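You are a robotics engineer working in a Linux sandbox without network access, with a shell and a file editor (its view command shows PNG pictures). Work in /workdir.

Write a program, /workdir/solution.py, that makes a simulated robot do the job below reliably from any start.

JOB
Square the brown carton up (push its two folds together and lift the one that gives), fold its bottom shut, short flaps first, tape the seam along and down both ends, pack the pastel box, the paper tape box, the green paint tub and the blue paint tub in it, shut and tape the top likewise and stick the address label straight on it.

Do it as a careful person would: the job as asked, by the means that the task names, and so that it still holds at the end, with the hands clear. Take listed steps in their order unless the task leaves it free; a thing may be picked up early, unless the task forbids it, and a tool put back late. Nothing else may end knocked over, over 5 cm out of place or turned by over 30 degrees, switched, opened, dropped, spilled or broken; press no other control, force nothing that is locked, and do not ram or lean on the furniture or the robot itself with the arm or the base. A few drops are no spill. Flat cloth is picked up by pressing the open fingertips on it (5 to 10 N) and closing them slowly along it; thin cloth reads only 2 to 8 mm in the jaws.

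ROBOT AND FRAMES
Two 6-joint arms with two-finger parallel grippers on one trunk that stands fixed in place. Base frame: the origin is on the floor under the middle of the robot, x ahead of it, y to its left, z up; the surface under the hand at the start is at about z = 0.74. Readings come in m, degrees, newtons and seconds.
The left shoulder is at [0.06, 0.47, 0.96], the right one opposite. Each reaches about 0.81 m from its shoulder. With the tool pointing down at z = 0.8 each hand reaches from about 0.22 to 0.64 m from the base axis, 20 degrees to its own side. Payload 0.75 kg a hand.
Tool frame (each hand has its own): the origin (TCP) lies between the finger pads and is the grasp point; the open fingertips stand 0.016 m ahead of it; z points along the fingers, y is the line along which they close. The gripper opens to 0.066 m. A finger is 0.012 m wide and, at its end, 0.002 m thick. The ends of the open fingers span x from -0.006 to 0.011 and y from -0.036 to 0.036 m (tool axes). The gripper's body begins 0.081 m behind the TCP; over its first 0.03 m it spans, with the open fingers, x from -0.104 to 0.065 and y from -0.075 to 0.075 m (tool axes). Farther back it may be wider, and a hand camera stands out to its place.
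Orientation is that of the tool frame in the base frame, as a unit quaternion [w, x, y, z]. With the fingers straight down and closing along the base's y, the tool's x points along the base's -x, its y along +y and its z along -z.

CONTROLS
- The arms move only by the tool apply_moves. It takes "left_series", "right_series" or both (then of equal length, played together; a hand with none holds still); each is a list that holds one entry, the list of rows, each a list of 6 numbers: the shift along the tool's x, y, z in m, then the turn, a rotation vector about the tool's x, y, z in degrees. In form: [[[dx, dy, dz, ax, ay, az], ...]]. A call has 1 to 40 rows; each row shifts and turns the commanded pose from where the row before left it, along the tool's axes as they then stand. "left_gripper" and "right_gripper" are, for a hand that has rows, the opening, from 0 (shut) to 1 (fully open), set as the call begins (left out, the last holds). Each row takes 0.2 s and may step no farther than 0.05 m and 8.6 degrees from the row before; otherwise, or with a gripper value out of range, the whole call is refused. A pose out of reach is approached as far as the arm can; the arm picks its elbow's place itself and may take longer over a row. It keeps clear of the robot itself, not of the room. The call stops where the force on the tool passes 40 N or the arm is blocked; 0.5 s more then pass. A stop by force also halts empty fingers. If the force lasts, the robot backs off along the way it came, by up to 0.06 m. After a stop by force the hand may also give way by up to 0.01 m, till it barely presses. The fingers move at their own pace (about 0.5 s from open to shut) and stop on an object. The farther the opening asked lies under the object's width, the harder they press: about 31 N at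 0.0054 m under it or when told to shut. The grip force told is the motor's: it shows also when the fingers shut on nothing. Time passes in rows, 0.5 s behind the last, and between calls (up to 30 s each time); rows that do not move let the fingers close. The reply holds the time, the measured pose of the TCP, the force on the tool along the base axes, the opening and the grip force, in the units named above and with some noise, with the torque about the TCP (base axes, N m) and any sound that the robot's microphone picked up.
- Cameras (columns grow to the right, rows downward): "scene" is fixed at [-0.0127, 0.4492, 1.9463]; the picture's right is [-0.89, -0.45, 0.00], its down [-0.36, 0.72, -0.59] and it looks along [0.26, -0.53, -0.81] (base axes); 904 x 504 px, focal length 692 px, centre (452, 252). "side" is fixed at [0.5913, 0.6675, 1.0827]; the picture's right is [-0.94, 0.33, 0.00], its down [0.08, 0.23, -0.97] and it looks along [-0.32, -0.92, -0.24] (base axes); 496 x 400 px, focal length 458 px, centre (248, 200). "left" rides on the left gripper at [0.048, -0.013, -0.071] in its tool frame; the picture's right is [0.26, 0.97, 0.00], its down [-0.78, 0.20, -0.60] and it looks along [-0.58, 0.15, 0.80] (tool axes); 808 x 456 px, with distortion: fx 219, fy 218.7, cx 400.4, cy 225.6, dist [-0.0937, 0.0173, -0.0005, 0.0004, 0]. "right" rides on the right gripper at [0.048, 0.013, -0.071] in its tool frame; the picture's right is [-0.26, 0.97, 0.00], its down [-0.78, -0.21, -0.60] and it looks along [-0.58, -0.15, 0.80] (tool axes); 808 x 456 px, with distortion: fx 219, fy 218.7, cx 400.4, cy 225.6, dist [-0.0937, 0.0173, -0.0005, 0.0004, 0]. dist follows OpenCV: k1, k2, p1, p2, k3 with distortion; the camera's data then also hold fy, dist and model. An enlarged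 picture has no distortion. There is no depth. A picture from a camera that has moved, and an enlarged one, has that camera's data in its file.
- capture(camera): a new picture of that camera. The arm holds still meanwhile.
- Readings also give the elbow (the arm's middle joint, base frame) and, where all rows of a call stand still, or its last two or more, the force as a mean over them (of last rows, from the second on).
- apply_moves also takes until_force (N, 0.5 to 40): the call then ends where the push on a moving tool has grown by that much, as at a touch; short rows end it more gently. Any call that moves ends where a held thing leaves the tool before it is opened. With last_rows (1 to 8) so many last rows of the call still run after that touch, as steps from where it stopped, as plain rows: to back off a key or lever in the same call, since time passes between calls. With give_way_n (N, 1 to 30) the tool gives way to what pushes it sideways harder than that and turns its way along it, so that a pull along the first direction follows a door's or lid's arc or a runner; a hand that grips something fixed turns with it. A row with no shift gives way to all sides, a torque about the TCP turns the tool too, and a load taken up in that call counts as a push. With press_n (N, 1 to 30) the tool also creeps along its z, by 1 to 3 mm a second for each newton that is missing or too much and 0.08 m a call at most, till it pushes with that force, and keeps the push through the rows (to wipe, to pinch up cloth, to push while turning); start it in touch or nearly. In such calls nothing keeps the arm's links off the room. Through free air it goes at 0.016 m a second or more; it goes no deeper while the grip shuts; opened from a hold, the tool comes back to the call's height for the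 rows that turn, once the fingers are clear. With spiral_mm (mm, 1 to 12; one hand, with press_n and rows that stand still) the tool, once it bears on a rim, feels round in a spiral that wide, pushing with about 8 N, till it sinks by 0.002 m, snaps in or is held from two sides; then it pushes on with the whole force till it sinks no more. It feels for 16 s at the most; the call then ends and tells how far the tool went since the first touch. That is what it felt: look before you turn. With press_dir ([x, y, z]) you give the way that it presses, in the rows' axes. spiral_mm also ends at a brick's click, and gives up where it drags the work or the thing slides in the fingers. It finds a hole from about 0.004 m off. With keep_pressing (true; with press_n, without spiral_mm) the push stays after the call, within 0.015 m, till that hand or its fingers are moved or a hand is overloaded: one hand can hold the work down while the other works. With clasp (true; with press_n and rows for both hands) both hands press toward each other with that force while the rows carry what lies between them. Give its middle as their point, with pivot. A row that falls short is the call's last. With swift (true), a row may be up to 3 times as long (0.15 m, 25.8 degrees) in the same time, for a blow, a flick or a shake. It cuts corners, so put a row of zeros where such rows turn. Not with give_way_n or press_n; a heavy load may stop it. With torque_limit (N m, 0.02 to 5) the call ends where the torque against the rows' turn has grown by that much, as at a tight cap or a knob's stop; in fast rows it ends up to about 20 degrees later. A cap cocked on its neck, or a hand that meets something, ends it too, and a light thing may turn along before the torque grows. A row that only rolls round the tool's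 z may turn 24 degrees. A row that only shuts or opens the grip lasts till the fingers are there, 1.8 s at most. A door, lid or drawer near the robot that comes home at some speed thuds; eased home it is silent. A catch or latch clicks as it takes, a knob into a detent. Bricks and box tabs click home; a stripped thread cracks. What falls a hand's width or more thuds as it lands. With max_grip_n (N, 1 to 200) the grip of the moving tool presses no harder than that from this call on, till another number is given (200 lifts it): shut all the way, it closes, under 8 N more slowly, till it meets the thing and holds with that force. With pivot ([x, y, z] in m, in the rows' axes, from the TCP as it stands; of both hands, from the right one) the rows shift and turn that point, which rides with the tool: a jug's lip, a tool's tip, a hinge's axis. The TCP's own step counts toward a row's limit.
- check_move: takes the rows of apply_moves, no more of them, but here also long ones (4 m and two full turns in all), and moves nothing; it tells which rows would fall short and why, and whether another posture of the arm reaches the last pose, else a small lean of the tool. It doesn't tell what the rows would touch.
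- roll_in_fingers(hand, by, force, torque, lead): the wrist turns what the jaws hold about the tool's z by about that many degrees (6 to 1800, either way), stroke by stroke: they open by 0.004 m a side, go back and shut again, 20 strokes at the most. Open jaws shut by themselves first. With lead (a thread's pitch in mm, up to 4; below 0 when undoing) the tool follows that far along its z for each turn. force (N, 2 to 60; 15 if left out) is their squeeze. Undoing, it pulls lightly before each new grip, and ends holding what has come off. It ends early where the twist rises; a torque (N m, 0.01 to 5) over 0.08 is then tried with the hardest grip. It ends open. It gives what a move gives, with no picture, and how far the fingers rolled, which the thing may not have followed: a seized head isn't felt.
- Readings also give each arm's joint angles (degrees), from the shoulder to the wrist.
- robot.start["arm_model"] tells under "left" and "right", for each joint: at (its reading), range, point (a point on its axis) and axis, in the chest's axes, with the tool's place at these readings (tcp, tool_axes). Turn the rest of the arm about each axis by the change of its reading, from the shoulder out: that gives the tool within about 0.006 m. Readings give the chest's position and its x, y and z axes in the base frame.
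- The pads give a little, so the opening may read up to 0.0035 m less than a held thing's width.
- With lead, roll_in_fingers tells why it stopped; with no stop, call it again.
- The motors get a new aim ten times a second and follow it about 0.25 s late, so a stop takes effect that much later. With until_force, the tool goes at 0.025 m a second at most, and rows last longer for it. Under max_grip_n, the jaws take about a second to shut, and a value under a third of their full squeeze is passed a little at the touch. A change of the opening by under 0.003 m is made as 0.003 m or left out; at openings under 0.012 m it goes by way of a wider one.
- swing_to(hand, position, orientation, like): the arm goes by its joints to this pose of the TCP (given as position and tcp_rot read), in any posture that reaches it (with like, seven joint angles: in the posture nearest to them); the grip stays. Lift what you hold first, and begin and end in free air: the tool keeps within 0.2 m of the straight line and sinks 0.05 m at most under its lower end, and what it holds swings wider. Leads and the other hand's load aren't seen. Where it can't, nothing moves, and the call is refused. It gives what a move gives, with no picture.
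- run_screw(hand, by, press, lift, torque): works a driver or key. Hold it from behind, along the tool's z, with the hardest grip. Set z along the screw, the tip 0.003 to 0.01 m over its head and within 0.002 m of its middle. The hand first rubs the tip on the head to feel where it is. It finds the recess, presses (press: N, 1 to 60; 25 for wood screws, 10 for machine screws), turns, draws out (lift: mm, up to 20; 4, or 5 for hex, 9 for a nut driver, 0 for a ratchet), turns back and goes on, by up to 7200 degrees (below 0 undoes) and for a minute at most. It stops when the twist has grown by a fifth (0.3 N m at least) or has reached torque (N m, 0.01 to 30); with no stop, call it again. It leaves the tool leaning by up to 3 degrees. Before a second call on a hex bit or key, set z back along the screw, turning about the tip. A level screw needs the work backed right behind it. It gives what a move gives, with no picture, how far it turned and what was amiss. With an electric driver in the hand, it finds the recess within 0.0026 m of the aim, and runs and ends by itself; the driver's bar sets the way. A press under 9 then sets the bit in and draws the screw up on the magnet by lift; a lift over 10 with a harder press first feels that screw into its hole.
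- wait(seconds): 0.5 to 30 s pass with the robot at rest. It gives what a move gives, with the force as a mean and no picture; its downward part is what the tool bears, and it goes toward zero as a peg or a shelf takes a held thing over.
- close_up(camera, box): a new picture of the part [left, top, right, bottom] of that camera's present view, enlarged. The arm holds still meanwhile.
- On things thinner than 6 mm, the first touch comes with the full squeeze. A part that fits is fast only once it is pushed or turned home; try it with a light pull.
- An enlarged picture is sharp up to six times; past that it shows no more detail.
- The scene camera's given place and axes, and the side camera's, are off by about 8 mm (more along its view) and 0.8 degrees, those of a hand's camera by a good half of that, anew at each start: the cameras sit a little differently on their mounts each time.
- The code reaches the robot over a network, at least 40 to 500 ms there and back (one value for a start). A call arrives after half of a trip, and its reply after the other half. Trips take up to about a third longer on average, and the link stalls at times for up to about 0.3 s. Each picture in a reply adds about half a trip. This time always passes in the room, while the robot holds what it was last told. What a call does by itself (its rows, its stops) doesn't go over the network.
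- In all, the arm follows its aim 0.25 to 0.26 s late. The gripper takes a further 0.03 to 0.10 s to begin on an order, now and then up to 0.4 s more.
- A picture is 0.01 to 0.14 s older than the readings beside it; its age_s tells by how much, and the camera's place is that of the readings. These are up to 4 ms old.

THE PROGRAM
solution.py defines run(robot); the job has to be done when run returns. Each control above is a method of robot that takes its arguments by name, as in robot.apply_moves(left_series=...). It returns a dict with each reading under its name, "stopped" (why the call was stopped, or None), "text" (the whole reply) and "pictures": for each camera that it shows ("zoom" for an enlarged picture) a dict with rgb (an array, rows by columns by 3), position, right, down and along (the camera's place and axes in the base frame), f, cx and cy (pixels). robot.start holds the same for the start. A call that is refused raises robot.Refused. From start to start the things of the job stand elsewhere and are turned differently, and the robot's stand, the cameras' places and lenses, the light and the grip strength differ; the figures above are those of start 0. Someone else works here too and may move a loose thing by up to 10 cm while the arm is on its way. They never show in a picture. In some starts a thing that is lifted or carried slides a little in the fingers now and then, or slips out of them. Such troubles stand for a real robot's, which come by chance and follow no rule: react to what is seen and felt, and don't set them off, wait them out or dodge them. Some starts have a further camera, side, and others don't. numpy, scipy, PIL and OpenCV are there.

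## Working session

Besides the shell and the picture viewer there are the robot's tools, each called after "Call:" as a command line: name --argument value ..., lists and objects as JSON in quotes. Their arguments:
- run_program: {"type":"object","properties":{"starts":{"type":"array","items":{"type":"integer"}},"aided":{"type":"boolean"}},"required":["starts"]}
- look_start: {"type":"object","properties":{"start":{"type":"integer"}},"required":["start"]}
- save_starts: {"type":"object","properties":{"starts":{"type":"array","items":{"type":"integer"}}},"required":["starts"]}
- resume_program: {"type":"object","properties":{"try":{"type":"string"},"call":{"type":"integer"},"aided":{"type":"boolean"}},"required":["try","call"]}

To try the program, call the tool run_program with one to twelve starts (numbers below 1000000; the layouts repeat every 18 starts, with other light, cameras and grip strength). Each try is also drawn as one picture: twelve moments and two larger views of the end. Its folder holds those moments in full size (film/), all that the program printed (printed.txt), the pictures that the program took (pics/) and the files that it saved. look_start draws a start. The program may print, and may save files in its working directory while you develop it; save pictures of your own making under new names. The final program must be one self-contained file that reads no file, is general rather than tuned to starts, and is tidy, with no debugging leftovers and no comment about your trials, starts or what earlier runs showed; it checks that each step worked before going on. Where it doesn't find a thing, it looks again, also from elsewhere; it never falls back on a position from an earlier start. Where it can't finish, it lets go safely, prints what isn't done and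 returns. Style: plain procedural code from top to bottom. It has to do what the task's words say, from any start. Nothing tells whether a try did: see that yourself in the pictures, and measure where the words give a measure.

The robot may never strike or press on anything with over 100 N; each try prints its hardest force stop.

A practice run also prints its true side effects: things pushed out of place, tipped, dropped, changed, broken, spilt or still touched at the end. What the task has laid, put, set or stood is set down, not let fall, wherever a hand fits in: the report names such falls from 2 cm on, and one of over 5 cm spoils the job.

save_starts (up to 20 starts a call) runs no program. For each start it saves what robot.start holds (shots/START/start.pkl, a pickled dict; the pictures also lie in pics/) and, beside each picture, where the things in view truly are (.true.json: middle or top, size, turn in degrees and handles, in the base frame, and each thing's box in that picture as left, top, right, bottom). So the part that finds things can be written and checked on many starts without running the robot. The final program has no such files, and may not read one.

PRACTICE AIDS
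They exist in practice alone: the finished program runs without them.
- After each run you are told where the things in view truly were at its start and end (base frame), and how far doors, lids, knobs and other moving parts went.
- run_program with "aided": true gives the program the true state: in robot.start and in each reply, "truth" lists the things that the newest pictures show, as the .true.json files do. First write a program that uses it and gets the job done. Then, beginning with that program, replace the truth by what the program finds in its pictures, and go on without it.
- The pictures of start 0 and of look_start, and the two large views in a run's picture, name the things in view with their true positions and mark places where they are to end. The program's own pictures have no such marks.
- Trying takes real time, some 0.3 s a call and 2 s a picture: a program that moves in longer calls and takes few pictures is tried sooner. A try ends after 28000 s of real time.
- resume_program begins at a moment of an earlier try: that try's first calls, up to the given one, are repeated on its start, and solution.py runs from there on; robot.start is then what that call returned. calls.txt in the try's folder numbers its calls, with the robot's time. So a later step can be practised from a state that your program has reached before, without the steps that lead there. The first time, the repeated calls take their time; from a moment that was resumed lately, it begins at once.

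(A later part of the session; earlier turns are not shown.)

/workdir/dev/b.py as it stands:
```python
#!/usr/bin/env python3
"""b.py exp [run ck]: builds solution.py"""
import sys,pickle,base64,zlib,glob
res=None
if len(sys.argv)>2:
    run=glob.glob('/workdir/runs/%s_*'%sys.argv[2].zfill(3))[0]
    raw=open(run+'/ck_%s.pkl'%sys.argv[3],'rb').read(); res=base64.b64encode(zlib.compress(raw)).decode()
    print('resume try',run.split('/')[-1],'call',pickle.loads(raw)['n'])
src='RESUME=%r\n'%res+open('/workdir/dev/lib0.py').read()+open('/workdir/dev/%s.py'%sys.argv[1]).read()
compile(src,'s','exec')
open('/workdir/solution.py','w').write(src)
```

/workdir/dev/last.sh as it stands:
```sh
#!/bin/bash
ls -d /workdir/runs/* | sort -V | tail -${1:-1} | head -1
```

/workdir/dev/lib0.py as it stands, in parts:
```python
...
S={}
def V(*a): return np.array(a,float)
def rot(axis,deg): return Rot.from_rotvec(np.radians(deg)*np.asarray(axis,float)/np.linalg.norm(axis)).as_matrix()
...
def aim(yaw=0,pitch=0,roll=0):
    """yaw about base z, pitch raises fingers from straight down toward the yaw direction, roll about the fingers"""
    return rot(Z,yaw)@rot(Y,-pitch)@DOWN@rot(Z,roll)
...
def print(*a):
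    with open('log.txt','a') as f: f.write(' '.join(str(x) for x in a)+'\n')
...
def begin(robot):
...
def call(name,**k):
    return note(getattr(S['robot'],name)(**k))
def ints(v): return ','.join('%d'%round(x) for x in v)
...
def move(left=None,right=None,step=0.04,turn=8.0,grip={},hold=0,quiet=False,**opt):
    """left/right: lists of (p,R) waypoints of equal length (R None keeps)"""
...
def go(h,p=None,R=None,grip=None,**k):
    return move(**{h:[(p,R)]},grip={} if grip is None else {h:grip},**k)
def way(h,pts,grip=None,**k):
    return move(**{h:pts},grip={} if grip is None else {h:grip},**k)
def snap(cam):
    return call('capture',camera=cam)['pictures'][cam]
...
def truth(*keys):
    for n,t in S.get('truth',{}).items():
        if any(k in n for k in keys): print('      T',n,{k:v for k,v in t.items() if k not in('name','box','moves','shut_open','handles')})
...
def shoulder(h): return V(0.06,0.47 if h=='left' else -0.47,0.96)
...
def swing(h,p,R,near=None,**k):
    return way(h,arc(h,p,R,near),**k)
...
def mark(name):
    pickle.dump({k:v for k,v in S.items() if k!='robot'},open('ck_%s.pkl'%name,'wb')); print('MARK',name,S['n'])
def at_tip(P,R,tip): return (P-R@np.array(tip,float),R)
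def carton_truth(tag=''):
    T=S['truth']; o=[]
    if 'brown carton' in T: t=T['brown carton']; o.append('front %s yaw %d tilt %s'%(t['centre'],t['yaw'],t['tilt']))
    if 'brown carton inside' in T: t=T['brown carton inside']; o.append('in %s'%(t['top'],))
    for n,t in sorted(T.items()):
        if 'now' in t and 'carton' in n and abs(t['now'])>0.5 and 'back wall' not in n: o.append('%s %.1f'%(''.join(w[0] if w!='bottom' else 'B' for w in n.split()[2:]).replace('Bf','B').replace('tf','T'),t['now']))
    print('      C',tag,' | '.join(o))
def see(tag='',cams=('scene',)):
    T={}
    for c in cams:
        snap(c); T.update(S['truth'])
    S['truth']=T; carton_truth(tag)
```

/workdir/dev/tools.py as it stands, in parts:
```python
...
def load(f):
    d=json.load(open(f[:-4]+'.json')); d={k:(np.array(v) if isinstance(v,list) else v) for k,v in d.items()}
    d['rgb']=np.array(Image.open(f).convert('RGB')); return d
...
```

View /workdir/pics/maps.png

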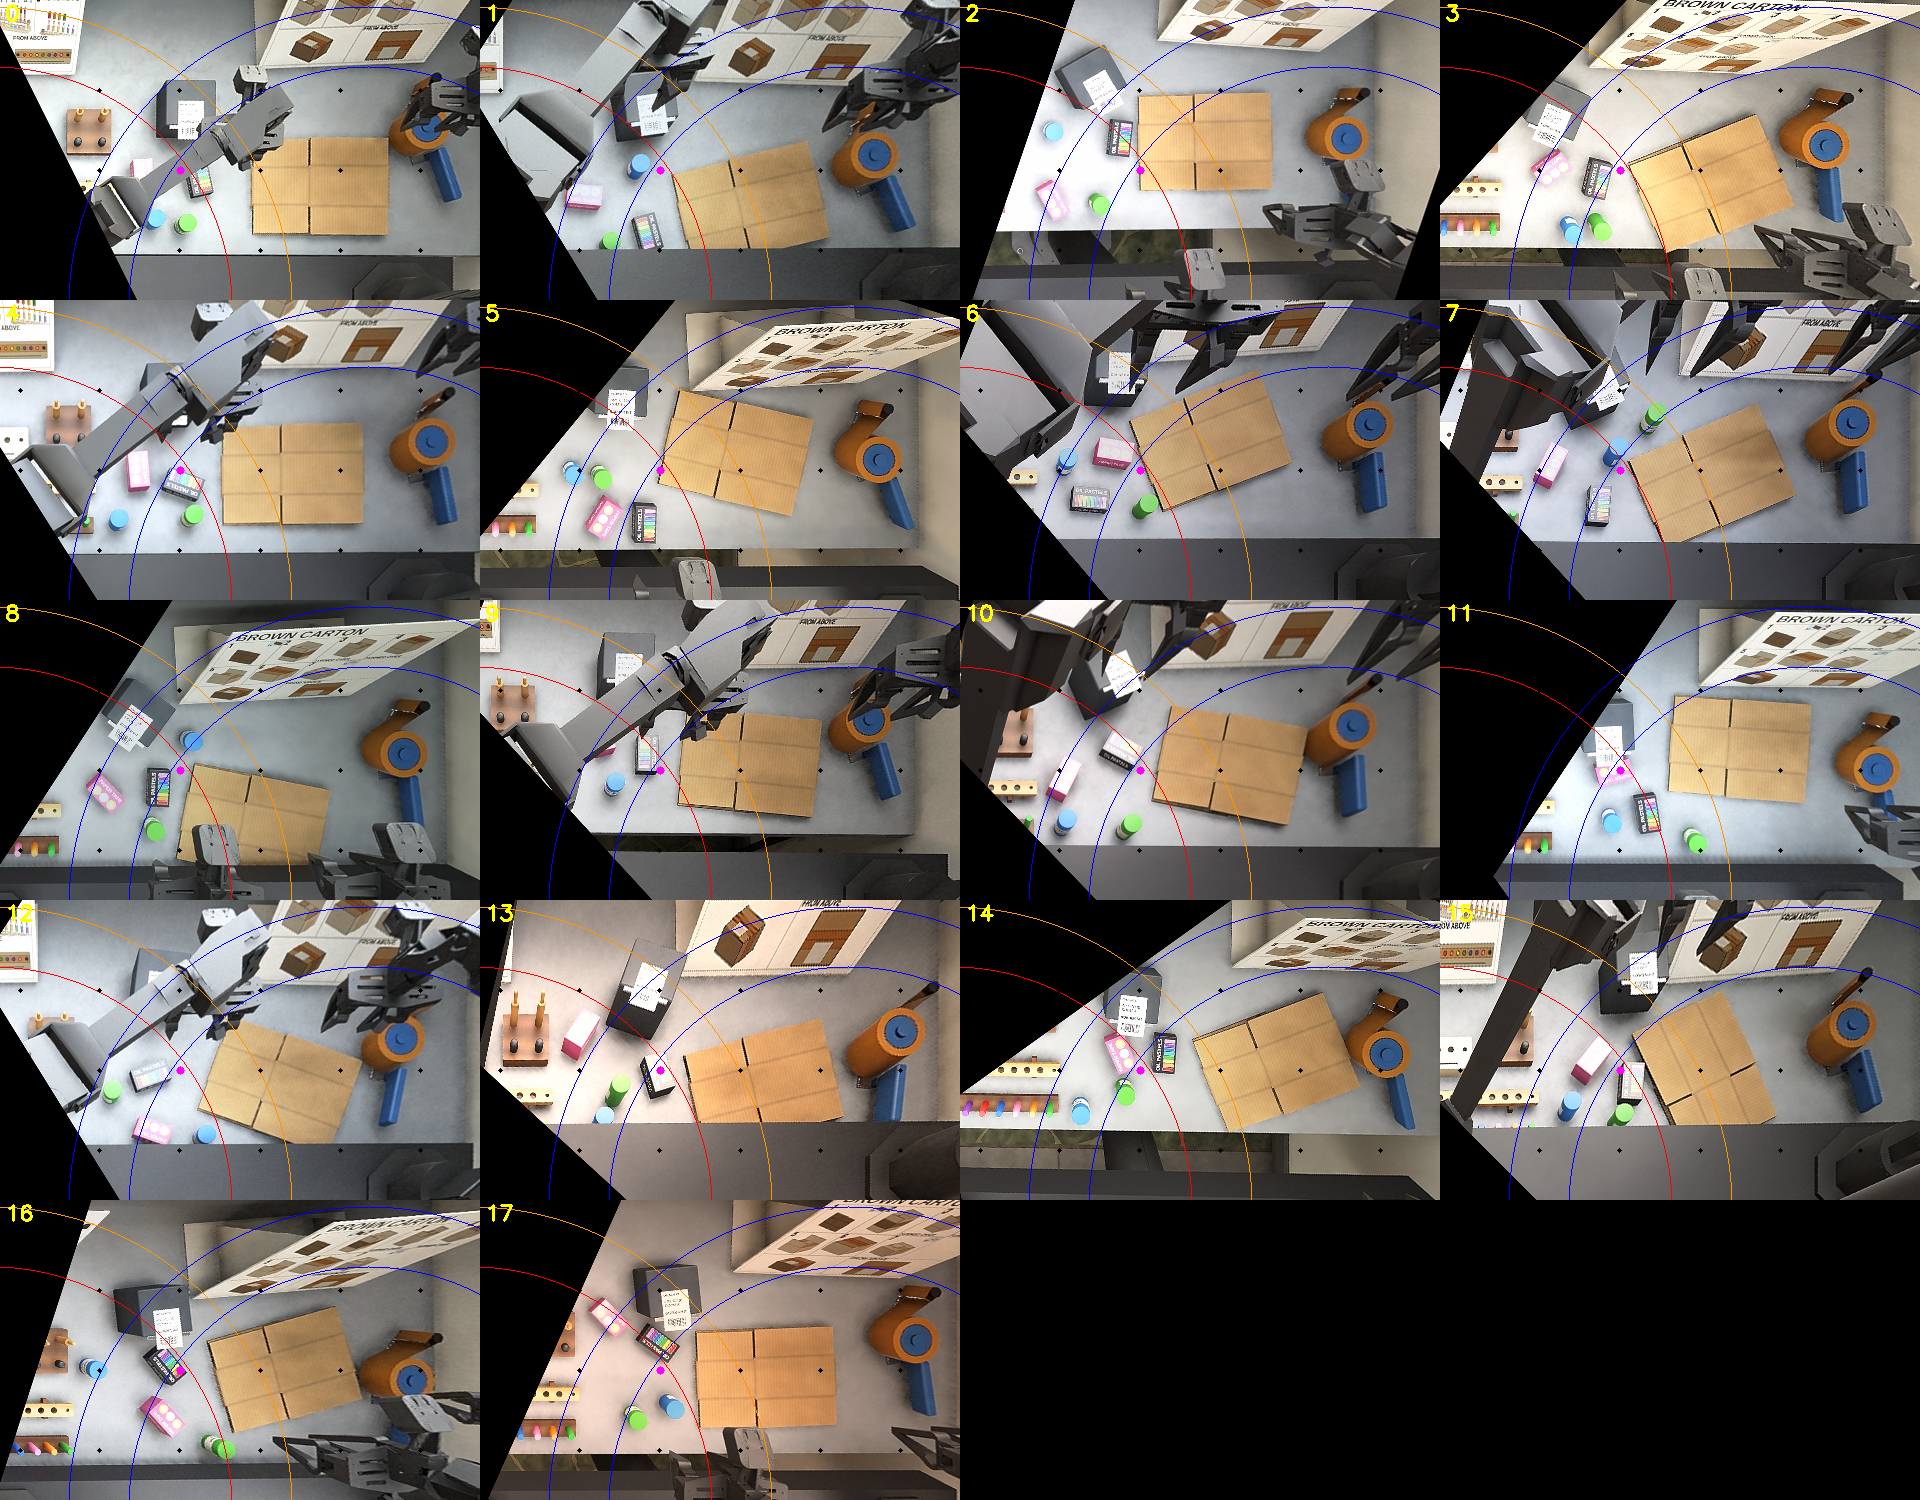

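```bash
cd /workdir; cat > dev/e5.py <<'E'
def cs(a): return np.cos(np.radians(a)),np.sin(np.radians(a))
def front():
    t=S['truth']['brown carton']; return V(t['centre'][0],t['centre'][1],0.74),t['yaw']
def run(robot):
    begin(robot)
    yaw=-66.4; u=rot(Z,yaw)@X; c=V(0.351,-0.136,0.74)
    Lf=c-0.101*u; Rf=c+0.241*u
    T=(0.002,0,0.015)
    RL=aim(yaw,30,90); RR=aim(yaw+180,8,-90)
    swing('left',*at_tip(Lf-0.012*u+0.08*Z,RL,T),grip=0,quiet=True)
    swing('right',*at_tip(Rf+0.02*u+0.10*Z,RR,T),grip=0,quiet=True)
    move(left=at_tip(Lf-0.008*u+0.02*Z,RL,T),right=at_tip(Rf+0.02*u+0.02*Z,RR,T),step=0.02,quiet=True)
    move(left=at_tip(Lf-0.008*u-0.006*Z,RL,T),right=at_tip(Rf+0.02*u-0.004*Z,RR,T),step=0.005,hold=2)
    def right(th,d,dz=0,**k):
        co,si=cs(th); P=c+(0.094+0.14*co)*u+0.14*si*Z; e=P-Lf; e/=np.linalg.norm(e)
        go('right',*at_tip(P-d*e+dz*Z,RR,T),step=0.008,hold=1,**k); carton_truth('R %g %g'%(th,d))
    right(0,0.025,-0.004); right(12,0.028); right(25,0.018); right(40,0.008); right(55,0.0); right(70,0.0)
    p=S['cmd','right'][0]
    go('right',p+0.08*u,step=0.01,quiet=True); see('rest')
    mark('a')
    c,yaw=front(); u=rot(Z,yaw)@X; Lf=c-0.103*u
    RL=aim(yaw,65)
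    way('left',[(S['cmd','left'][0]-0.02*u+0.08*Z,None)],quiet=True)
    swing('left',*at_tip(Lf-0.03*u+0.08*Z,RL,T),grip=0.066,quiet=True)
    go('left',*at_tip(Lf-0.005*u+0.03*Z,RL,T),step=0.01,hold=1)
    for th in (90,100,108,116):
        co,si=cs(th)
        go('right',*at_tip(c+0.2*u+0.11*Z,RR,T),quiet=True)
        go('right',*at_tip(c+(0.104+0.14*co)*u+(0.14*si-0.025)*Z,RR,T),step=0.008,hold=1); carton_truth('over %d'%th)
        go('right',*at_tip(c+0.2*u+0.11*Z,RR,T),step=0.01,quiet=True); carton_truth('rest')
        if S['truth']['brown carton left wall']['now']>86: break
    call('wait',seconds=10); see('10s')
    mark('b')
E
python3 dev/b.py e5
```

```text
(no output)
```

Call:
run_program --starts '[7]' --aided true

```text
start 7: the program ran to its end; ended at 70 s after 29 calls; force stops 0; side effects: kit pastels is still touched; picture: runs/015_start7/film.png
truly, at the start (base frame, m): brown carton middle [0.351, -0.136, 0.742], turned -66.0 degrees; pastel box middle [0.305, 0.077, 0.75], turned -4.0 degrees; brown carton inside top [0.311, -0.154, 0.813], turned -66.0 degrees; paper tape box middle [0.4, 0.196, 0.755], turned -26.0 degrees; green paint tub middle [0.51, -0.047, 0.76], turned -75.0 degrees; blue paint tub middle [0.429, 0.042, 0.76], turned 22.0 degrees; address label middle [0.535, 0.093, 0.815], turned -66.0 degrees; brown carton back wall middle [0.407, -0.264, 0.751], turned to 178.0 degrees (shut 90.0, open 0.0); brown carton back top flap middle [0.486, -0.23, 0.751], turned to 0.0 degrees (shut 90.0, open 0.0); brown carton back bottom flap middle [0.328, -0.299, 0.751], turned to 0.0 degrees (shut 90.0, open 0.0); brown carton front top flap middle [0.431, -0.102, 0.742], turned to 0.0 degrees (shut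 90.0, open 0.0); brown carton left wall middle [0.339, -0.108, 0.748], turned to 2.0 degrees (shut 90.0, open 0.0); brown carton front bottom flap middle [0.272, -0.17, 0.742], turned to 0.0 degrees (shut 90.0, open 0.0); brown carton left top flap middle [0.415, -0.076, 0.748], turned to 0.0 degrees (shut 90.0, open 0.0); blue tape gun middle [0.437, -0.494, 0.769], turned 4.0 degrees; brown carton left bottom flap middle [0.264, -0.141, 0.748], turned to 0.0 degrees (shut 90.0, open 0.0)
truly, at the end (base frame, m): brown carton middle [0.347, -0.127, 0.742], turned -67.0 degrees; pastel box middle [0.306, 0.073, 0.75], turned -4.0 degrees; brown carton inside top [0.306, -0.145, 0.814], turned -67.0 degrees; paper tape box middle [0.4, 0.196, 0.755], turned -26.0 degrees; green paint tub middle [0.51, -0.047, 0.76], turned -75.0 degrees; blue paint tub middle [0.429, 0.042, 0.76], turned 22.0 degrees; address label middle [0.535, 0.093, 0.815], turned -66.0 degrees; brown carton left wall middle [0.335, -0.1, 0.748], turned to 2.0 degrees (shut 90.0, open 0.0); brown carton left top flap middle [0.411, -0.068, 0.748], turned to 0.2 degrees (shut 90.0, open 0.0); brown carton back wall middle [0.401, -0.256, 0.751], turned to 178.0 degrees (shut 90.0, open 0.0); brown carton left bottom flap middle [0.259, -0.131, 0.748], turned to 0.2 degrees (shut 90.0, open 0.0); brown carton front top flap middle [0.426, -0.094, 0.742], turned to -0.0 degrees (shut 90.0, open 0.0); brown carton back top flap middle [0.48, -0.223, 0.75], turned to 0.3 degrees (shut 90.0, open 0.0); brown carton back bottom flap middle [0.321, -0.29, 0.75], turned to 0.4 degrees (shut 90.0, open 0.0); brown carton front bottom flap middle [0.267, -0.161, 0.742], turned to 0.0 degrees (shut 90.0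, open 0.0); blue tape gun middle [0.437, -0.494, 0.769], turned 4.0 degrees
truly, parts that move: brown carton back wall turns from 90 (shut) to 0 (open) degrees: 178 at the start, 178 to 178 on the way, 178 at the end; brown carton back top flap turns from 90 (shut) to 0 (open) degrees: 0 at the start, 0 to 0.3 on the way, 0.3 at the end; brown carton back bottom flap turns from 90 (shut) to 0 (open) degrees: 0 at the start, 0 to 0.4 on the way, 0.4 at the end; brown carton front top flap turns from 90 (shut) to 0 (open) degrees: 0 at the start, 0 to 0.1 on the way, -0 at the end; brown carton left wall turns from 90 (shut) to 0 (open) degrees: 2 at the start, 2 to 2 on the way, 2 at the end; brown carton front bottom flap turns from 90 (shut) to 0 (open) degrees: 0 at the start, 0 to 0 on the way, 0 at the end; brown carton left top flap turns from 90 (shut) to 0 (open) degrees: 0 at the start, 0 to 0.2 on the way, 0.2 at the end; brown carton left bottom flap turns from 90 (shut) to 0 (open) degrees: 0 at the start, 0 to 0.2 on the way, 0.2 at the end
```

```bash
cd /workdir; cat $(dev/last.sh)/log.txt | cut -c1-200
```

```text
  4  l 304,-30,755 e 2,0,8 F -7,13,11 g 0.0 q 64,42,93,4,14,-97
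  4  r 458,-377,756 e 3,1,5 F 1,0,5 g 0.0 q 9,33,105,12,43,157
  5  r 447,-348,755 e 14,-18,4 F 16,-14,5 g 0.0 q 14,32,108,12,41,162
      C R 0 0.025 front [0.347, -0.126, 0.742] yaw -67 tilt 0 | in [0.306, -0.143, 0.814] | lw 2.0
  6  r 442,-348,777 e 11,-24,-4 F 17,-18,-6 g 0.0 q 14,29,108,10,44,165
      C R 12 0.028 front [0.346, -0.125, 0.748] yaw -67 tilt 4 | in [0.303, -0.138, 0.82] | lw 2.0
  7  r 438,-346,806 e 7,-21,-5 F 7,-16,-5 g 0.0 q 15,25,108,9,49,166
      C R 25 0.018 front [0.345, -0.125, 0.757] yaw -68 tilt 9 | in [0.299, -0.132, 0.828] | lw 2.0
  8  r 435,-340,838 e 7,-24,-4 F 4,-20,-3 g 0.0 q 16,21,107,8,54,169
      C R 40 0.008 front [0.344, -0.123, 0.766] yaw -68 tilt 14 | in [0.296, -0.124, 0.836] | lw 2.0
  9  r 433,-331,869 e 13,-33,-1 F 5,-25,0 g 0.0 q 18,17,106,7,58,172
      C R 55 0 front [0.343, -0.121, 0.775] yaw -68 tilt 20 | in [0.293, -0.116, 0.843] | lw 2.0
   >> None ['right hand out of reach, approached as far as the arm can: row 5 (row 5: joint 6 at its end (1 is at the shoulder); short by 0.009 m and 1.0 degrees)']
 10 stop r 433,-326,882 e 26,-58,-5 F 9,-36,2 g 0.0 q 18,16,104,7,60,175
      C R 70 0 front [0.343, -0.12, 0.779] yaw -68 tilt 22 | in [0.292, -0.112, 0.846] | lw 2.0
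      C rest front [0.347, -0.127, 0.742] yaw -67 tilt 0 | in [0.306, -0.145, 0.814] | lw 2.0
MARK a 12
 15  l 302,-16,785 e 2,0,6 F -2,9,11 g 65.7 q 62,42,115,-6,-42,3
   >> None ['right hand out of reach, approached as far as the arm can: row 6 (row 6: joint 6 at its end (1 is at the shoulder); short by 0.009 m and 1.0 degrees)']
 17 stop r 382,-233,867 e -4,-8,-3 F 4,2,0 g 0.0 q 31,18,106,13,57,176
      C over 90 front [0.347, -0.127, 0.742] yaw -67 tilt 0 | in [0.306, -0.145, 0.814] | lw 2.0
      C rest front [0.347, -0.127, 0.742] yaw -67 tilt 0 | in [0.306, -0.145, 0.814] | lw 2.0
   >> None ['right hand out of reach, approached as far as the arm can: row 7 (row 7: joint 6 at its end (1 is at the shoulder); short by 0.008 m and 1.0 degrees)']
 20 stop r 407,-273,866 e 30,-70,-2 F 6,1,-1 g 0.0 q 25,17,106,10,57,175
      C over 100 front [0.347, -0.127, 0.742] yaw -67 tilt 0 | in [0.306, -0.145, 0.814] | lw 2.0
      C rest front [0.347, -0.127, 0.742] yaw -67 tilt 0 | in [0.306, -0.145, 0.814] | lw 2.0
   >> None ['right hand out of reach, approached as far as the arm can: row 7 (row 7: joint 6 at its end (1 is at the shoulder); short by 0.01 m and 1.0 degrees)']
 23 stop r 408,-272,866 e 38,-86,3 F 2,0,1 g 0.0 q 25,17,106,11,56,175
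      C over 108 front [0.347, -0.127, 0.742] yaw -67 tilt 0 | in [0.306, -0.145, 0.814] | lw 2.0
      C rest front [0.347, -0.127, 0.742] yaw -67 tilt 0 | in [0.306, -0.145, 0.814] | lw 2.0
   >> None ['right hand out of reach, approached as far as the arm can: row 7 (row 7: joint 6 at its end (1 is at the shoulder); short by 0.01 m and 1.0 degrees)']
 26 stop r 409,-273,865 e 46,-104,9 F 5,3,3 g 0.0 q 25,17,106,10,56,175
      C over 116 front [0.347, -0.127, 0.742] yaw -67 tilt 0 | in [0.306, -0.145, 0.814] | lw 2.0
      C rest front [0.347, -0.127, 0.742] yaw -67 tilt 0 | in [0.306, -0.145, 0.814] | lw 2.0
      C 10s front [0.347, -0.127, 0.742] yaw -67 tilt 0 | in [0.306, -0.145, 0.814] | lw 2.0
MARK b 29
```

```bash
cd /workdir; cat > dev/e5.py <<'E'
def cs(a): return np.cos(np.radians(a)),np.sin(np.radians(a))
def front():
    t=S['truth']['brown carton']; return V(t['centre'][0],t['centre'][1],0.74),t['yaw']
def run(robot):
    begin(robot)
    yaw=-66.4; u=rot(Z,yaw)@X; c=V(0.351,-0.136,0.74)
    Lf=c-0.101*u; Rf=c+0.241*u
    T=(0.002,0,0.015)
    az=lambda P:np.degrees(np.arctan2(P[1]-0.47,P[0]-0.06))
    RR=aim(yaw+180,5,90)
    swing('right',*at_tip(Rf+0.02*u+0.10*Z,RR,T),grip=0,quiet=True)
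    go('right',*at_tip(Rf+0.015*u+0.02*Z,RR,T),step=0.02,quiet=True)
    snap('scene')
    P=Lf-0.006*u
    for lam in (25,30,35,40,45):
        RL=aim(az(P),lam,90)
        swing('left',*at_tip(P+0.04*Z,RL,T),grip=0,quiet=True)
        go('left',*at_tip(P-0.006*Z,RL,T),step=0.008,hold=1)
        for rl,d in ((5,0.016),(5,0.028),(15,0.028),(-3,0.028)):
            RR=aim(yaw+180,rl,90)
            def right(th,d,dz=0,**k):
                co,si=cs(th); Q=c+(0.094+0.14*co)*u+0.14*si*Z; e=Q-Lf; e/=np.linalg.norm(e)
                return at_tip(Q-d*e+dz*Z,RR,T)
            way('right',[right(0,-0.015,0.005),right(0,-0.015,-0.004),right(0,d,-0.004),right(10,d)],step=0.007,hold=1,quiet=True)
            t=S['truth']; print('lam',lam,'rl',rl,d,'F',ints(S['f','right']),'lw',t['brown carton left wall']['now'],'tilt',t['brown carton']['tilt'])
            way('right',[right(0,d/2),right(0,-0.015,0.005)],step=0.008,quiet=True); print('    back',S['truth']['brown carton left wall']['now'])
        go('left',*at_tip(P+0.04*Z,RL,T),quiet=True)
E
python3 dev/b.py e5
```

```text
(no output)
```

Call:
run_program --starts '[7]' --aided true

```text
start 7: the program ran to its end; ended at 146 s after 58 calls; force stops 0; side effects: kit carton is still touched; picture: runs/016_start7/film.png
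truly, at the start (base frame, m): brown carton middle [0.351, -0.136, 0.742], turned -66.0 degrees; pastel box middle [0.305, 0.077, 0.75], turned -4.0 degrees; brown carton inside top [0.311, -0.154, 0.813], turned -66.0 degrees; paper tape box middle [0.4, 0.196, 0.755], turned -26.0 degrees; green paint tub middle [0.51, -0.047, 0.76], turned -75.0 degrees; blue paint tub middle [0.429, 0.042, 0.76], turned 22.0 degrees; address label middle [0.535, 0.093, 0.815], turned -66.0 degrees; brown carton back wall middle [0.407, -0.264, 0.751], turned to 178.0 degrees (shut 90.0, open 0.0); brown carton back top flap middle [0.486, -0.23, 0.751], turned to 0.0 degrees (shut 90.0, open 0.0); brown carton back bottom flap middle [0.328, -0.299, 0.751], turned to 0.0 degrees (shut 90.0, open 0.0); brown carton front top flap middle [0.431, -0.102, 0.742], turned to 0.0 degrees (shut 90.0, open 0.0); brown carton left wall middle [0.339, -0.108, 0.748], turned to 2.0 degrees (shut 90.0, open 0.0); brown carton front bottom flap middle [0.272, -0.17, 0.742], turned to 0.0 degrees (shut 90.0, open 0.0); brown carton left top flap middle [0.415, -0.076, 0.748], turned to 0.0 degrees (shut 90.0, open 0.0); blue tape gun middle [0.437, -0.494, 0.769], turned 4.0 degrees; brown carton left bottom flap middle [0.264, -0.141, 0.748], turned to 0.0 degrees (shut 90.0, open 0.0)
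truly, at the end (base frame, m): brown carton middle [0.356, -0.117, 0.753], turned -65.0 degrees; pastel box middle [0.305, 0.077, 0.75], turned -4.0 degrees; brown carton inside top [0.317, -0.14, 0.825], turned -65.0 degrees; paper tape box middle [0.4, 0.196, 0.755], turned -26.0 degrees; green paint tub middle [0.51, -0.047, 0.76], turned -75.0 degrees; blue paint tub middle [0.429, 0.042, 0.76], turned 22.0 degrees; address label middle [0.535, 0.093, 0.815], turned -66.0 degrees; brown carton left wall middle [0.343, -0.09, 0.762], turned to 2.0 degrees (shut 90.0, open 0.0); brown carton left top flap middle [0.418, -0.056, 0.762], turned to 0.1 degrees (shut 90.0, open 0.0); brown carton right bottom flap middle [0.352, -0.306, 0.744], turned to 0.5 degrees (shut 90.0, open 0.0); brown carton left bottom flap middle [0.268, -0.125, 0.762], turned to 0.1 degrees (shut 90.0, open 0.0); blue tape gun middle [0.437, -0.494, 0.769], turned 4.0 degrees; brown carton back wall middle [0.414, -0.244, 0.753], turned to 178.0 degrees (shut 90.0, open 0.0); brown carton front top flap middle [0.434, -0.081, 0.753], turned to 0.2 degrees (shut 90.0, open 0.0); brown carton back bottom flap middle [0.336, -0.281, 0.753], turned to -0.3 degrees (shut 90.0, open 0.0); brown carton front bottom flap middle [0.277, -0.153, 0.754], turned to 0.3 degrees (shut 90.0, open 0.0)
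truly, parts that move: brown carton back wall turns from 90 (shut) to 0 (open) degrees: 178 at the start, 170.6 to 178 on the way, 178 at the end; brown carton back top flap turns from 90 (shut) to 0 (open) degrees: 0 at the start, -0.1 to 0.3 on the way, -0.1 at the end; brown carton back bottom flap turns from 90 (shut) to 0 (open) degrees: 0 at the start, -0.4 to 0.1 on the way, -0.3 at the end; brown carton front top flap turns from 90 (shut) to 0 (open) degrees: 0 at the start, 0 to 0.2 on the way, 0.2 at the end; brown carton left wall turns from 90 (shut) to 0 (open) degrees: 2 at the start, 2 to 9.4 on the way, 2 at the end; brown carton front bottom flap turns from 90 (shut) to 0 (open) degrees: 0 at the start, 0 to 0.4 on the way, 0.3 at the end; brown carton left top flap turns from 90 (shut) to 0 (open) degrees: 0 at the start, 0 to 0.1 on the way, 0.1 at the end; brown carton left bottom flap turns from 90 (shut) to 0 (open) degrees: 0 at the start, 0 to 0.1 on the way, 0.1 at the end
```

```bash
cd /workdir; cat $(dev/last.sh)/log.txt | cut -c1-200 | paste -sd' ' | sed 's/ lam/\nlam/g; s/  */ /g'
```

```text
 5 l 306,-34,755 e 2,-1,8 F -1,6,6 g 0.0 q 64,44,88,-1,23,-89
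lam 25 rl 5 0.016 F 15,-9,-7 lw 2.0 tilt 2 back 2.0
lam 25 rl 5 0.028 F 17,-18,-6 lw 2.0 tilt 3 back 2.0
lam 25 rl 15 0.028 F 16,-16,-6 lw 9.3 tilt 0 back 2.0
lam 25 rl -3 0.028 F 17,-19,-6 lw 8.8 tilt 0 back 2.0 16 l 305,-33,755 e 2,-1,8 F -6,11,8 g 0.0 q 64,43,93,-2,14,-89
lam 30 rl 5 0.016 F 15,-9,-8 lw 2.0 tilt 3 back 2.0
lam 30 rl 5 0.028 F 17,-20,-6 lw 2.0 tilt 3 back 2.0
lam 30 rl 15 0.028 F 21,-16,-6 lw 9.4 tilt 0 back 2.0
lam 30 rl -3 0.028 F 18,-20,-6 lw 2.1 tilt 3 back 2.0 >> None ["left hand out of reach, approached as far as the arm can: row 6 (row 6: the arm would meet the robot's body; short by 0.005 m and 0.0 degrees)"] 27 stop l 303,-30,758 e 0,1,11 F -5,8,6 g 0.0 q 64,41,97,-2,6,-88
lam 35 rl 5 0.016 F 14,-7,-7 lw 2.0 tilt 2 back 2.0
lam 35 rl 5 0.028 F 17,-17,-6 lw 2.0 tilt 3 back 2.0
lam 35 rl 15 0.028 F 18,-15,-7 lw 2.0 tilt 3 back 2.0
lam 35 rl -3 0.028 F 20,-16,-5 lw 2.0 tilt 3 back 2.0 >> None ["left hand out of reach, approached as far as the arm can: row 4 (row 4: the arm would meet the robot's body; short by 0.008 m and 0.0 degrees)"] 38 stop l 302,-31,767 e 0,-1,22 F -3,8,5 g 0.0 q 64,40,101,-7,0,-83
lam 40 rl 5 0.016 F 14,-6,-8 lw 2.0 tilt 1 back 2.0
lam 40 rl 5 0.028 F 14,-12,-7 lw 2.0 tilt 1 back 2.0
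lam 40 rl 15 0.028 F 16,-12,-8 lw 2.0 tilt 1 back 2.0
lam 40 rl -3 0.028 F 15,-10,-7 lw 2.0 tilt 2 back 2.0 >> None ["left hand out of reach, approached as far as the arm can: row 3 (row 3: the arm would meet the robot's body; short by 0.007 m and 0.0 degrees)"] 49 stop l 301,-31,777 e 0,-2,33 F -1,3,4 g 0.0 q 64,39,104,1,-8,-91
lam 45 rl 5 0.016 F 13,-7,-7 lw 2.0 tilt 2 back 2.0
lam 45 rl 5 0.028 F 18,-13,-8 lw 2.0 tilt 1 back 2.0
lam 45 rl 15 0.028 F 17,-11,-2 lw 2.0 tilt 1 back 2.0
lam 45 rl -3 0.028 F 18,-12,-8 lw 2.0 tilt 0 back 2.0
```

```bash
cd /workdir; sed -i 's/RL=aim(az(P),lam,90)/RL=aim(az(P),lam,-90)/; s/for lam in (25,30,35,40,45)/for lam in (30,35,40,45,22)/; s/((5,0.016),(5,0.028),(15,0.028),(-3,0.028))/((5,0.028),(15,0.028),(-3,0.028),(25,0.028),(5,0.016))/' dev/e5.py; python3 dev/b.py e5
```

```text
(no output)
```

Call:
run_program --starts '[7]' --aided true

```text
start 7: the program ran to its end; ended at 178 s after 68 calls; force stops 1, the hardest at 40 N; side effects: none; picture: runs/017_start7/film.png
truly, at the start (base frame, m): brown carton middle [0.351, -0.136, 0.742], turned -66.0 degrees; pastel box middle [0.305, 0.077, 0.75], turned -4.0 degrees; brown carton inside top [0.311, -0.154, 0.813], turned -66.0 degrees; paper tape box middle [0.4, 0.196, 0.755], turned -26.0 degrees; green paint tub middle [0.51, -0.047, 0.76], turned -75.0 degrees; blue paint tub middle [0.429, 0.042, 0.76], turned 22.0 degrees; address label middle [0.535, 0.093, 0.815], turned -66.0 degrees; brown carton back wall middle [0.407, -0.264, 0.751], turned to 178.0 degrees (shut 90.0, open 0.0); brown carton back top flap middle [0.486, -0.23, 0.751], turned to 0.0 degrees (shut 90.0, open 0.0); brown carton back bottom flap middle [0.328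, -0.299, 0.751], turned to 0.0 degrees (shut 90.0, open 0.0); brown carton front top flap middle [0.431, -0.102, 0.742], turned to 0.0 degrees (shut 90.0, open 0.0); brown carton left wall middle [0.339, -0.108, 0.748], turned to 2.0 degrees (shut 90.0, open 0.0); brown carton front bottom flap middle [0.272, -0.17, 0.742], turned to 0.0 degrees (shut 90.0, open 0.0); brown carton left top flap middle [0.415, -0.076, 0.748], turned to 0.0 degrees (shut 90.0, open 0.0); blue tape gun middle [0.437, -0.494, 0.769], turned 4.0 degrees; brown carton left bottom flap middle [0.264, -0.141, 0.748], turned to 0.0 degrees (shut 90.0, open 0.0)
truly, at the end (base frame, m): brown carton middle [0.333, -0.104, 0.742], turned -70.0 degrees; pastel box middle [0.306, 0.075, 0.75], turned -4.0 degrees; brown carton inside top [0.291, -0.119, 0.813], turned -70.0 degrees; paper tape box middle [0.4, 0.196, 0.755], turned -26.0 degrees; green paint tub middle [0.51, -0.047, 0.76], turned -75.0 degrees; blue paint tub middle [0.429, 0.043, 0.76], turned 22.0 degrees; address label middle [0.535, 0.093, 0.815], turned -66.0 degrees; brown carton left wall middle [0.323, -0.075, 0.748], turned to 2.0 degrees (shut 90.0, open 0.0); brown carton left top flap middle [0.4, -0.048, 0.748], turned to 0.1 degrees (shut 90.0, open 0.0); blue tape gun middle [0.448, -0.469, 0.769], turned -2.0 degrees; brown carton left bottom flap middle [0.245, -0.103, 0.748], turned to 0.1 degrees (shut 90.0, open 0.0); brown carton front top flap middle [0.414, -0.075, 0.742], turned to 0.2 degrees (shut 90.0, open 0.0); brown carton right wall middle [0.39, -0.264, 0.744], turned to 2.0 degrees (shut 90.0, open 0.0); brown carton right top flap middle [0.468, -0.236, 0.744], turned to -0.0 degrees (shut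 90.0, open 0.0); brown carton front bottom flap middle [0.252, -0.133, 0.742], turned to 0.1 degrees (shut 90.0, open 0.0); brown carton back wall middle [0.38, -0.236, 0.751], turned to 178.0 degrees (shut 90.0, open 0.0)
truly, parts that move: brown carton back wall turns from 90 (shut) to 0 (open) degrees: 178 at the start, 169.8 to 178 on the way, 178 at the end; brown carton back top flap turns from 90 (shut) to 0 (open) degrees: 0 at the start, 0 to 0.3 on the way, 0.3 at the end; brown carton back bottom flap turns from 90 (shut) to 0 (open) degrees: 0 at the start, 0 to 0.3 on the way, 0.3 at the end; brown carton front top flap turns from 90 (shut) to 0 (open) degrees: 0 at the start, 0 to 0.2 on the way, 0.2 at the end; brown carton left wall turns from 90 (shut) to 0 (open) degrees: 2 at the start, 2 to 10.2 on the way, 2 at the end; brown carton front bottom flap turns from 90 (shut) to 0 (open) degrees: 0 at the start, 0 to 0.2 on the way, 0.1 at the end; brown carton left top flap turns from 90 (shut) to 0 (open) degrees: 0 at the start, 0 to 0.1 on the way, 0.1 at the end; brown carton left bottom flap turns from 90 (shut) to 0 (open) degrees: 0 at the start, 0 to 0.1 on the way, 0.1 at the end
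```

```bash
cd /workdir; cat $(dev/last.sh)/log.txt | cut -c1-200 | paste -sd' ' | sed 's/ lam/\nlam/g; s/  */ /g'
```

```text
 5 l 310,-32,755 e 3,-1,8 F 0,4,7 g 0.0 q 64,43,92,-1,14,90
lam 30 rl 5 0.028 F 19,-19,-5 lw 2.0 tilt 2 back 2.0
lam 30 rl 15 0.028 F 20,-18,-6 lw 2.0 tilt 2 back 2.0 >> stopped in row 14 (left hand): the force on the tool passed its limit at 40 N (the readings are from after the stop); the commanded pose is now the measured one []
lam 30 rl -3 0.028 F -2,-1,1 lw 2.0 tilt 1 back 2.0
lam 30 rl 25 0.028 F 19,-14,-7 lw 7.1 tilt 1 back 2.0
lam 30 rl 5 0.016 F 14,-10,-8 lw 2.0 tilt 2 back 2.0 18 l 310,-31,761 e 3,-1,15 F -7,11,8 g 0.0 q 64,41,97,-1,6,91
lam 35 rl 5 0.028 F 20,-18,-6 lw 2.1 tilt 3 back 2.0
lam 35 rl 15 0.028 F 21,-16,-7 lw 2.1 tilt 3 back 2.0
lam 35 rl -3 0.028 F 21,-19,-6 lw 2.1 tilt 3 back 2.0
lam 35 rl 25 0.028 F 21,-17,-7 lw 2.1 tilt 2 back 2.0
lam 35 rl 5 0.016 F 18,-11,-8 lw 2.1 tilt 3 back 2.0 31 l 308,-30,759 e 2,-2,14 F -5,9,7 g 0.0 q 64,41,101,-2,-2,92
lam 40 rl 5 0.028 F 19,-17,-6 lw 9.7 tilt 0 back 2.0
lam 40 rl 15 0.028 F 21,-16,-5 lw 10.2 tilt 0 back 2.0
lam 40 rl -3 0.028 F 16,-19,-5 lw 9.2 tilt 0 back 2.0
lam 40 rl 25 0.028 F 19,-15,-6 lw 6.2 tilt 0 back 2.0
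lam 40 rl 5 0.016 F 14,-10,-8 lw 2.0 tilt 3 back 2.0 44 l 307,-30,762 e 2,-2,17 F -4,9,11 g 0.0 q 64,41,104,0,-11,90
lam 45 rl 5 0.028 F 13,-7,-8 lw 2.0 tilt 2 back 2.0
lam 45 rl 15 0.028 F 15,-4,-9 lw 2.0 tilt 3 back 2.0
lam 45 rl -3 0.028 F 12,-2,-9 lw 2.0 tilt 2 back 2.0
lam 45 rl 25 0.028 F 12,2,-9 lw 2.0 tilt 0 back 2.0
lam 45 rl 5 0.016 F 12,3,-8 lw 2.0 tilt 0 back 2.0 57 l 310,-33,763 e 3,-1,15 F -4,10,6 g 0.0 q 64,44,85,0,29,90
lam 22 rl 5 0.028 F 11,3,-7 lw 2.0 tilt 0 back 2.0
lam 22 rl 15 0.028 F 12,2,-8 lw 2.0 tilt 0 back 2.0
lam 22 rl -3 0.028 F 10,3,-8 lw 2.0 tilt 0 back 2.0
lam 22 rl 25 0.028 F 12,2,-8 lw 2.0 tilt 0 back 2.0
lam 22 rl 5 0.016 F 13,2,-9 lw 2.0 tilt 0 back 2.0
```

```bash
cd /workdir
python3 - <<'E'
import json,glob,numpy as np
np.set_printoptions(precision=2,suppress=True,linewidth=200)
for n in range(18):
    T={}
    for f in glob.glob(f'shots/{n}/pics/*.true.json'):
        for t in json.load(open(f))['things']: T[t['name']]=t
    def R(y): y=np.radians(y); return np.array([[np.cos(y),-np.sin(y)],[np.sin(y),np.cos(y)]])
    L=T['address label']; c=np.array(L['centre'][:2]); r=R(L['yaw'])
    fc=c+r@[0,0.038]
    cor=[fc+r@[a*0.06,b*0.059] for a,b in((-1,-1),(1,-1),(1,1))]
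    lab=[c+r@[a*0.03,-0.045] for a in(-1,1)]
    g=T['blue tape gun']; gc=np.array(g['centre'][:2]); roll=gc+R(g['yaw'])@[0.037,0.01]
    k=T['brown carton']; kc=np.array(k['centre'][:2]); u=R(k['yaw'])@[1,0]
    oth=[(np.array(t['centre'][:2]),nm) for nm,t in T.items() if 'centre' in t and not any(s in nm for s in('carton','paint','pastel','tape','label'))]
    o=min(oth,key=lambda x:x[0][1]) if oth else None
    print(n,'feedFL,FR,BR',*cor,'lab',*lab,'roll',roll,'Lf',kc-0.1*u,'Rf',kc+0.24*u,int(k['yaw']),o)
E
```

```text
Traceback (most recent call last):
  File "<stdin>", line 12, in <module>
KeyError: 'blue tape gun'
```

```bash
cd /workdir; cat > dev/lay.py <<'E'
import json,glob,numpy as np
def things(n):
    T={}
    for f in glob.glob(f'/workdir/shots/{n}/pics/*.true.json'):
        for t in json.load(open(f))['things']: T[t['name']]=t
    return T
def R2(y): y=np.radians(y); return np.array([[np.cos(y),-np.sin(y)],[np.sin(y),np.cos(y)]])
if __name__=='__main__':
  f=lambda p:'%d,%d'%(round(p[0]*100),round(p[1]*100))
  for n in range(18):
    T=things(n)
    L=T['address label']; c=np.array(L['centre'][:2]); r=R2(L['yaw'])
    fc=c+r@[0,0.038]
    cor=[fc+r@[a*0.06,b*0.059] for a,b in((-1,-1),(1,-1),(1,1))]
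    lab=[c+r@[a*0.03,-0.045] for a in(-1,1)]
    g=T.get('blue tape gun'); roll='?'
    if g: roll=f(np.array(g['centre'][:2])+R2(g['yaw'])@[0.037,0.01])
    k=T['brown carton']; kc=np.array(k['centre'][:2]); u=R2(k['yaw'])@[1,0]
    oth=[(np.array(t['centre'][:2]),nm) for nm,t in T.items() if 'centre' in t and not any(s in nm for s in('carton','paint','pastel','tape','label'))]
    o=min(oth,key=lambda x:x[0][1]) if oth else None
    print(n,'feed',*map(f,cor),'| lab',*map(f,lab),'| roll',roll,'| Lf',f(kc-0.1*u),'Rf',f(kc+0.24*u),int(k['yaw']),'|',*[f(T[k]['centre']) if k in T else '?' for k in('pastel box','paper tape box','green paint tub','blue paint tub')],'|',(f(o[0])+' '+o[1]) if o else '')
E
python3 dev/lay.py
```

```text
0 feed 48,6 48,-6 60,-6 | lab 46,3 46,-3 | roll ? | Lf 37,-18 Rf 37,-52 -90 | 39,-4 39,10 27,-1 28,7 | 27,19 green brush pen cap
1 feed 46,13 48,1 60,3 | lab 44,10 45,4 | roll ? | Lf 27,-3 Rf 35,-36 -77 | 24,6 33,22 21,16 40,8 | 
2 feed 55,14 61,3 71,9 | lab 54,10 57,5 | roll ? | Lf 47,-2 Rf 47,-36 -89 | 48,3 33,20 32,9 50,20 | 32,34 green brush pen cap
3 feed 54,27 49,16 60,12 | lab 50,26 48,20 | roll ? | Lf 30,-5 Rf 43,-36 -68 | 38,8 41,19 27,8 26,15 | 27,34 green brush pen cap
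4 feed 50,10 50,-2 62,-1 | lab 48,8 48,1 | roll 44,-55 | Lf 39,-10 Rf 39,-44 -90 | 36,0 39,11 28,-2 27,16 | 27,24 green brush pen cap
5 feed 55,19 54,7 66,7 | lab 52,17 52,11 | roll ? | Lf 48,-1 Rf 41,-34 -103 | 27,5 29,15 39,16 40,23 | 27,34 green brush pen cap
6 feed 54,15 53,3 65,2 | lab 51,12 51,6 | roll ? | Lf 39,-1 Rf 51,-33 -69 | 31,13 42,8 28,0 39,20 | 27,29 green brush pen cap
7 feed 49,14 54,3 65,8 | lab 48,10 51,5 | roll 47,-48 | Lf 31,-4 Rf 45,-36 -66 | 30,8 40,20 51,-5 43,4 | 
8 feed 54,22 46,12 56,5 | lab 50,21 46,16 | roll ? | Lf 30,1 Rf 23,-32 -102 | 36,7 35,20 26,9 48,0 | 
9 feed 57,17 57,5 69,5 | lab 55,14 55,8 | roll ? | Lf 44,-5 Rf 41,-38 -95 | 44,4 48,16 60,-6 36,13 | 32,34 green brush pen cap
10 feed 53,14 58,3 69,8 | lab 52,10 55,5 | roll ? | Lf 46,-5 Rf 39,-38 -101 | 46,6 38,20 26,4 27,20 | 27,29 green brush pen cap
11 feed 45,10 46,-2 57,-1 | lab 43,7 43,1 | roll ? | Lf 46,-13 Rf 44,-46 -94 | 29,-6 40,2 23,-18 28,3 | 22,19 green brush pen cap
12 feed 51,15 50,3 61,1 | lab 48,12 48,6 | roll ? | Lf 40,-7 Rf 28,-39 -110 | 37,9 23,9 32,18 22,-4 | 
13 feed 49,14 45,2 56,-2 | lab 46,12 44,6 | roll ? | Lf 30,-8 Rf 38,-42 -77 | 36,1 46,20 32,11 24,15 | 22,29 green brush pen cap
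14 feed 55,11 54,-1 65,-2 | lab 52,8 52,2 | roll ? | Lf 36,-15 Rf 49,-47 -69 | 45,-4 45,7 36,6 31,16 | 32,24 green brush pen capTraceback (most recent call last):
  File "/workdir/dev/lay.py", line 18, in <module>
    k=T['brown carton']; kc=np.array(k['centre'][:2]); u=R2(k['yaw'])@[1,0]
      ~^^^^^^^^^^^^^^^^
KeyError: 'brown carton'
```

```bash
cd /workdir; cat >> dev/lib0.py <<'E'
def cs(a): return np.cos(np.radians(a)),np.sin(np.radians(a))
def azim(h,P): return np.degrees(np.arctan2(P[1]-shoulder(h)[1],P[0]-0.06))
def front():
    t=S['truth']['brown carton']; return V(t['centre'][0],t['centre'][1],0.74),t['yaw']
def now(n): return S['truth'].get('brown carton '+n,{}).get('now')
def up(h,dz,**k): return go(h,S['cmd',h][0]+dz*Z,quiet=True,**k)
E
cat > dev/e6.py <<'E'
def pick(h,P,R,Q,RQ):
    swing(h,P+0.14*Z,R,grip=0.066,quiet=True); go(h,P+0.03*Z,quiet=True); go(h,P-0.006*Z,step=0.01,hold=1)
    go(h,grip=0,hold=6,max_grip_n=12); up(h,0.2)
    swing(h,Q+0.05*Z,RQ,quiet=True); go(h,Q-0.008*Z,step=0.01,hold=1); go(h,grip=0.066,hold=3,quiet=True); up(h,0.12)
def run(robot):
    begin(robot)
    pick('left',V(0.305,0.077,0.761),aim(-4),V(0.06,0.2,0.854),aim(-90))
    pick('left',V(0.429,0.042,0.768),aim(-49,15),V(0.06,0.11,0.861),aim(-90,15))
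    swing('left',V(0.3,0.3,1.0),aim(-30,10),quiet=True)
    see('parked'); truth('pastel','blue paint')
    yaw=-66.4; u=rot(Z,yaw)@X; c=V(0.351,-0.136,0.74)
    R0=aim(yaw+90); P=c+0.09*u
    swing('right',P+0.1*Z,R0,grip=0.066,quiet=True); go('right',P+0.04*Z,quiet=True); go('right',P+0.012*Z,step=0.008,hold=1); carton_truth('pressed')
    go('right',V(0.32,-0.13-0.09,0.752),aim(0),step=0.008,turn=2,hold=2); carton_truth('dragged')
    up('right',0.1); see('free')
    mark('a')
    c,yaw=front(); u=rot(Z,yaw)@X; v=np.cross(Z,u); c=c-0.015*v
    Lf=c-0.101*u; Rf=c+0.241*u; T=(0.002,0,0.015); P=Lf-0.008*u
    RR=aim(yaw+180,5,90)
    swing('right',*at_tip(Rf+0.02*u+0.10*Z,RR,T),grip=0,quiet=True,max_grip_n=200)
    go('right',*at_tip(Rf+0.015*u+0.02*Z,RR,T),step=0.02,quiet=True)
    for lam,ro in ((40,-90),(40,-80),(40,-70),(40,-60),(34,-70),(34,-55)):
        RL=aim(yaw,lam,ro)
        swing('left',*at_tip(P+0.04*Z,RL,T),grip=0,quiet=True,max_grip_n=200)
        go('left',*at_tip(P-0.008*Z,RL,T),step=0.008,hold=1)
        for rl,d in ((5,0.03),(12,0.03),(5,0.022),(5,0.014)):
            RR=aim(yaw+180,rl,90)
            def right(th,d,dz=0,**k):
                co,si=cs(th); Q=c+(0.092+0.14*co)*u+0.14*si*Z; e=Q-Lf; e/=np.linalg.norm(e)
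                return at_tip(Q-d*e+dz*Z,RR,T)
            way('right',[right(0,-0.018,0.005),right(0,-0.018,-0.004),right(0,d,-0.004),right(10,d)],step=0.007,hold=1,quiet=True)
            t=S['truth']; print('lam',lam,ro,'rl',rl,d,'F',ints(S['f','right']),'lw',now('left wall'),'tilt',t['brown carton']['tilt'],'yaw',t['brown carton']['yaw'])
            way('right',[right(0,d/2),right(0,-0.018,0.005)],step=0.008,quiet=True)
        go('left',*at_tip(P+0.04*Z,RL,T),quiet=True)
E
python3 dev/b.py e6
```

```text
(no output)
```

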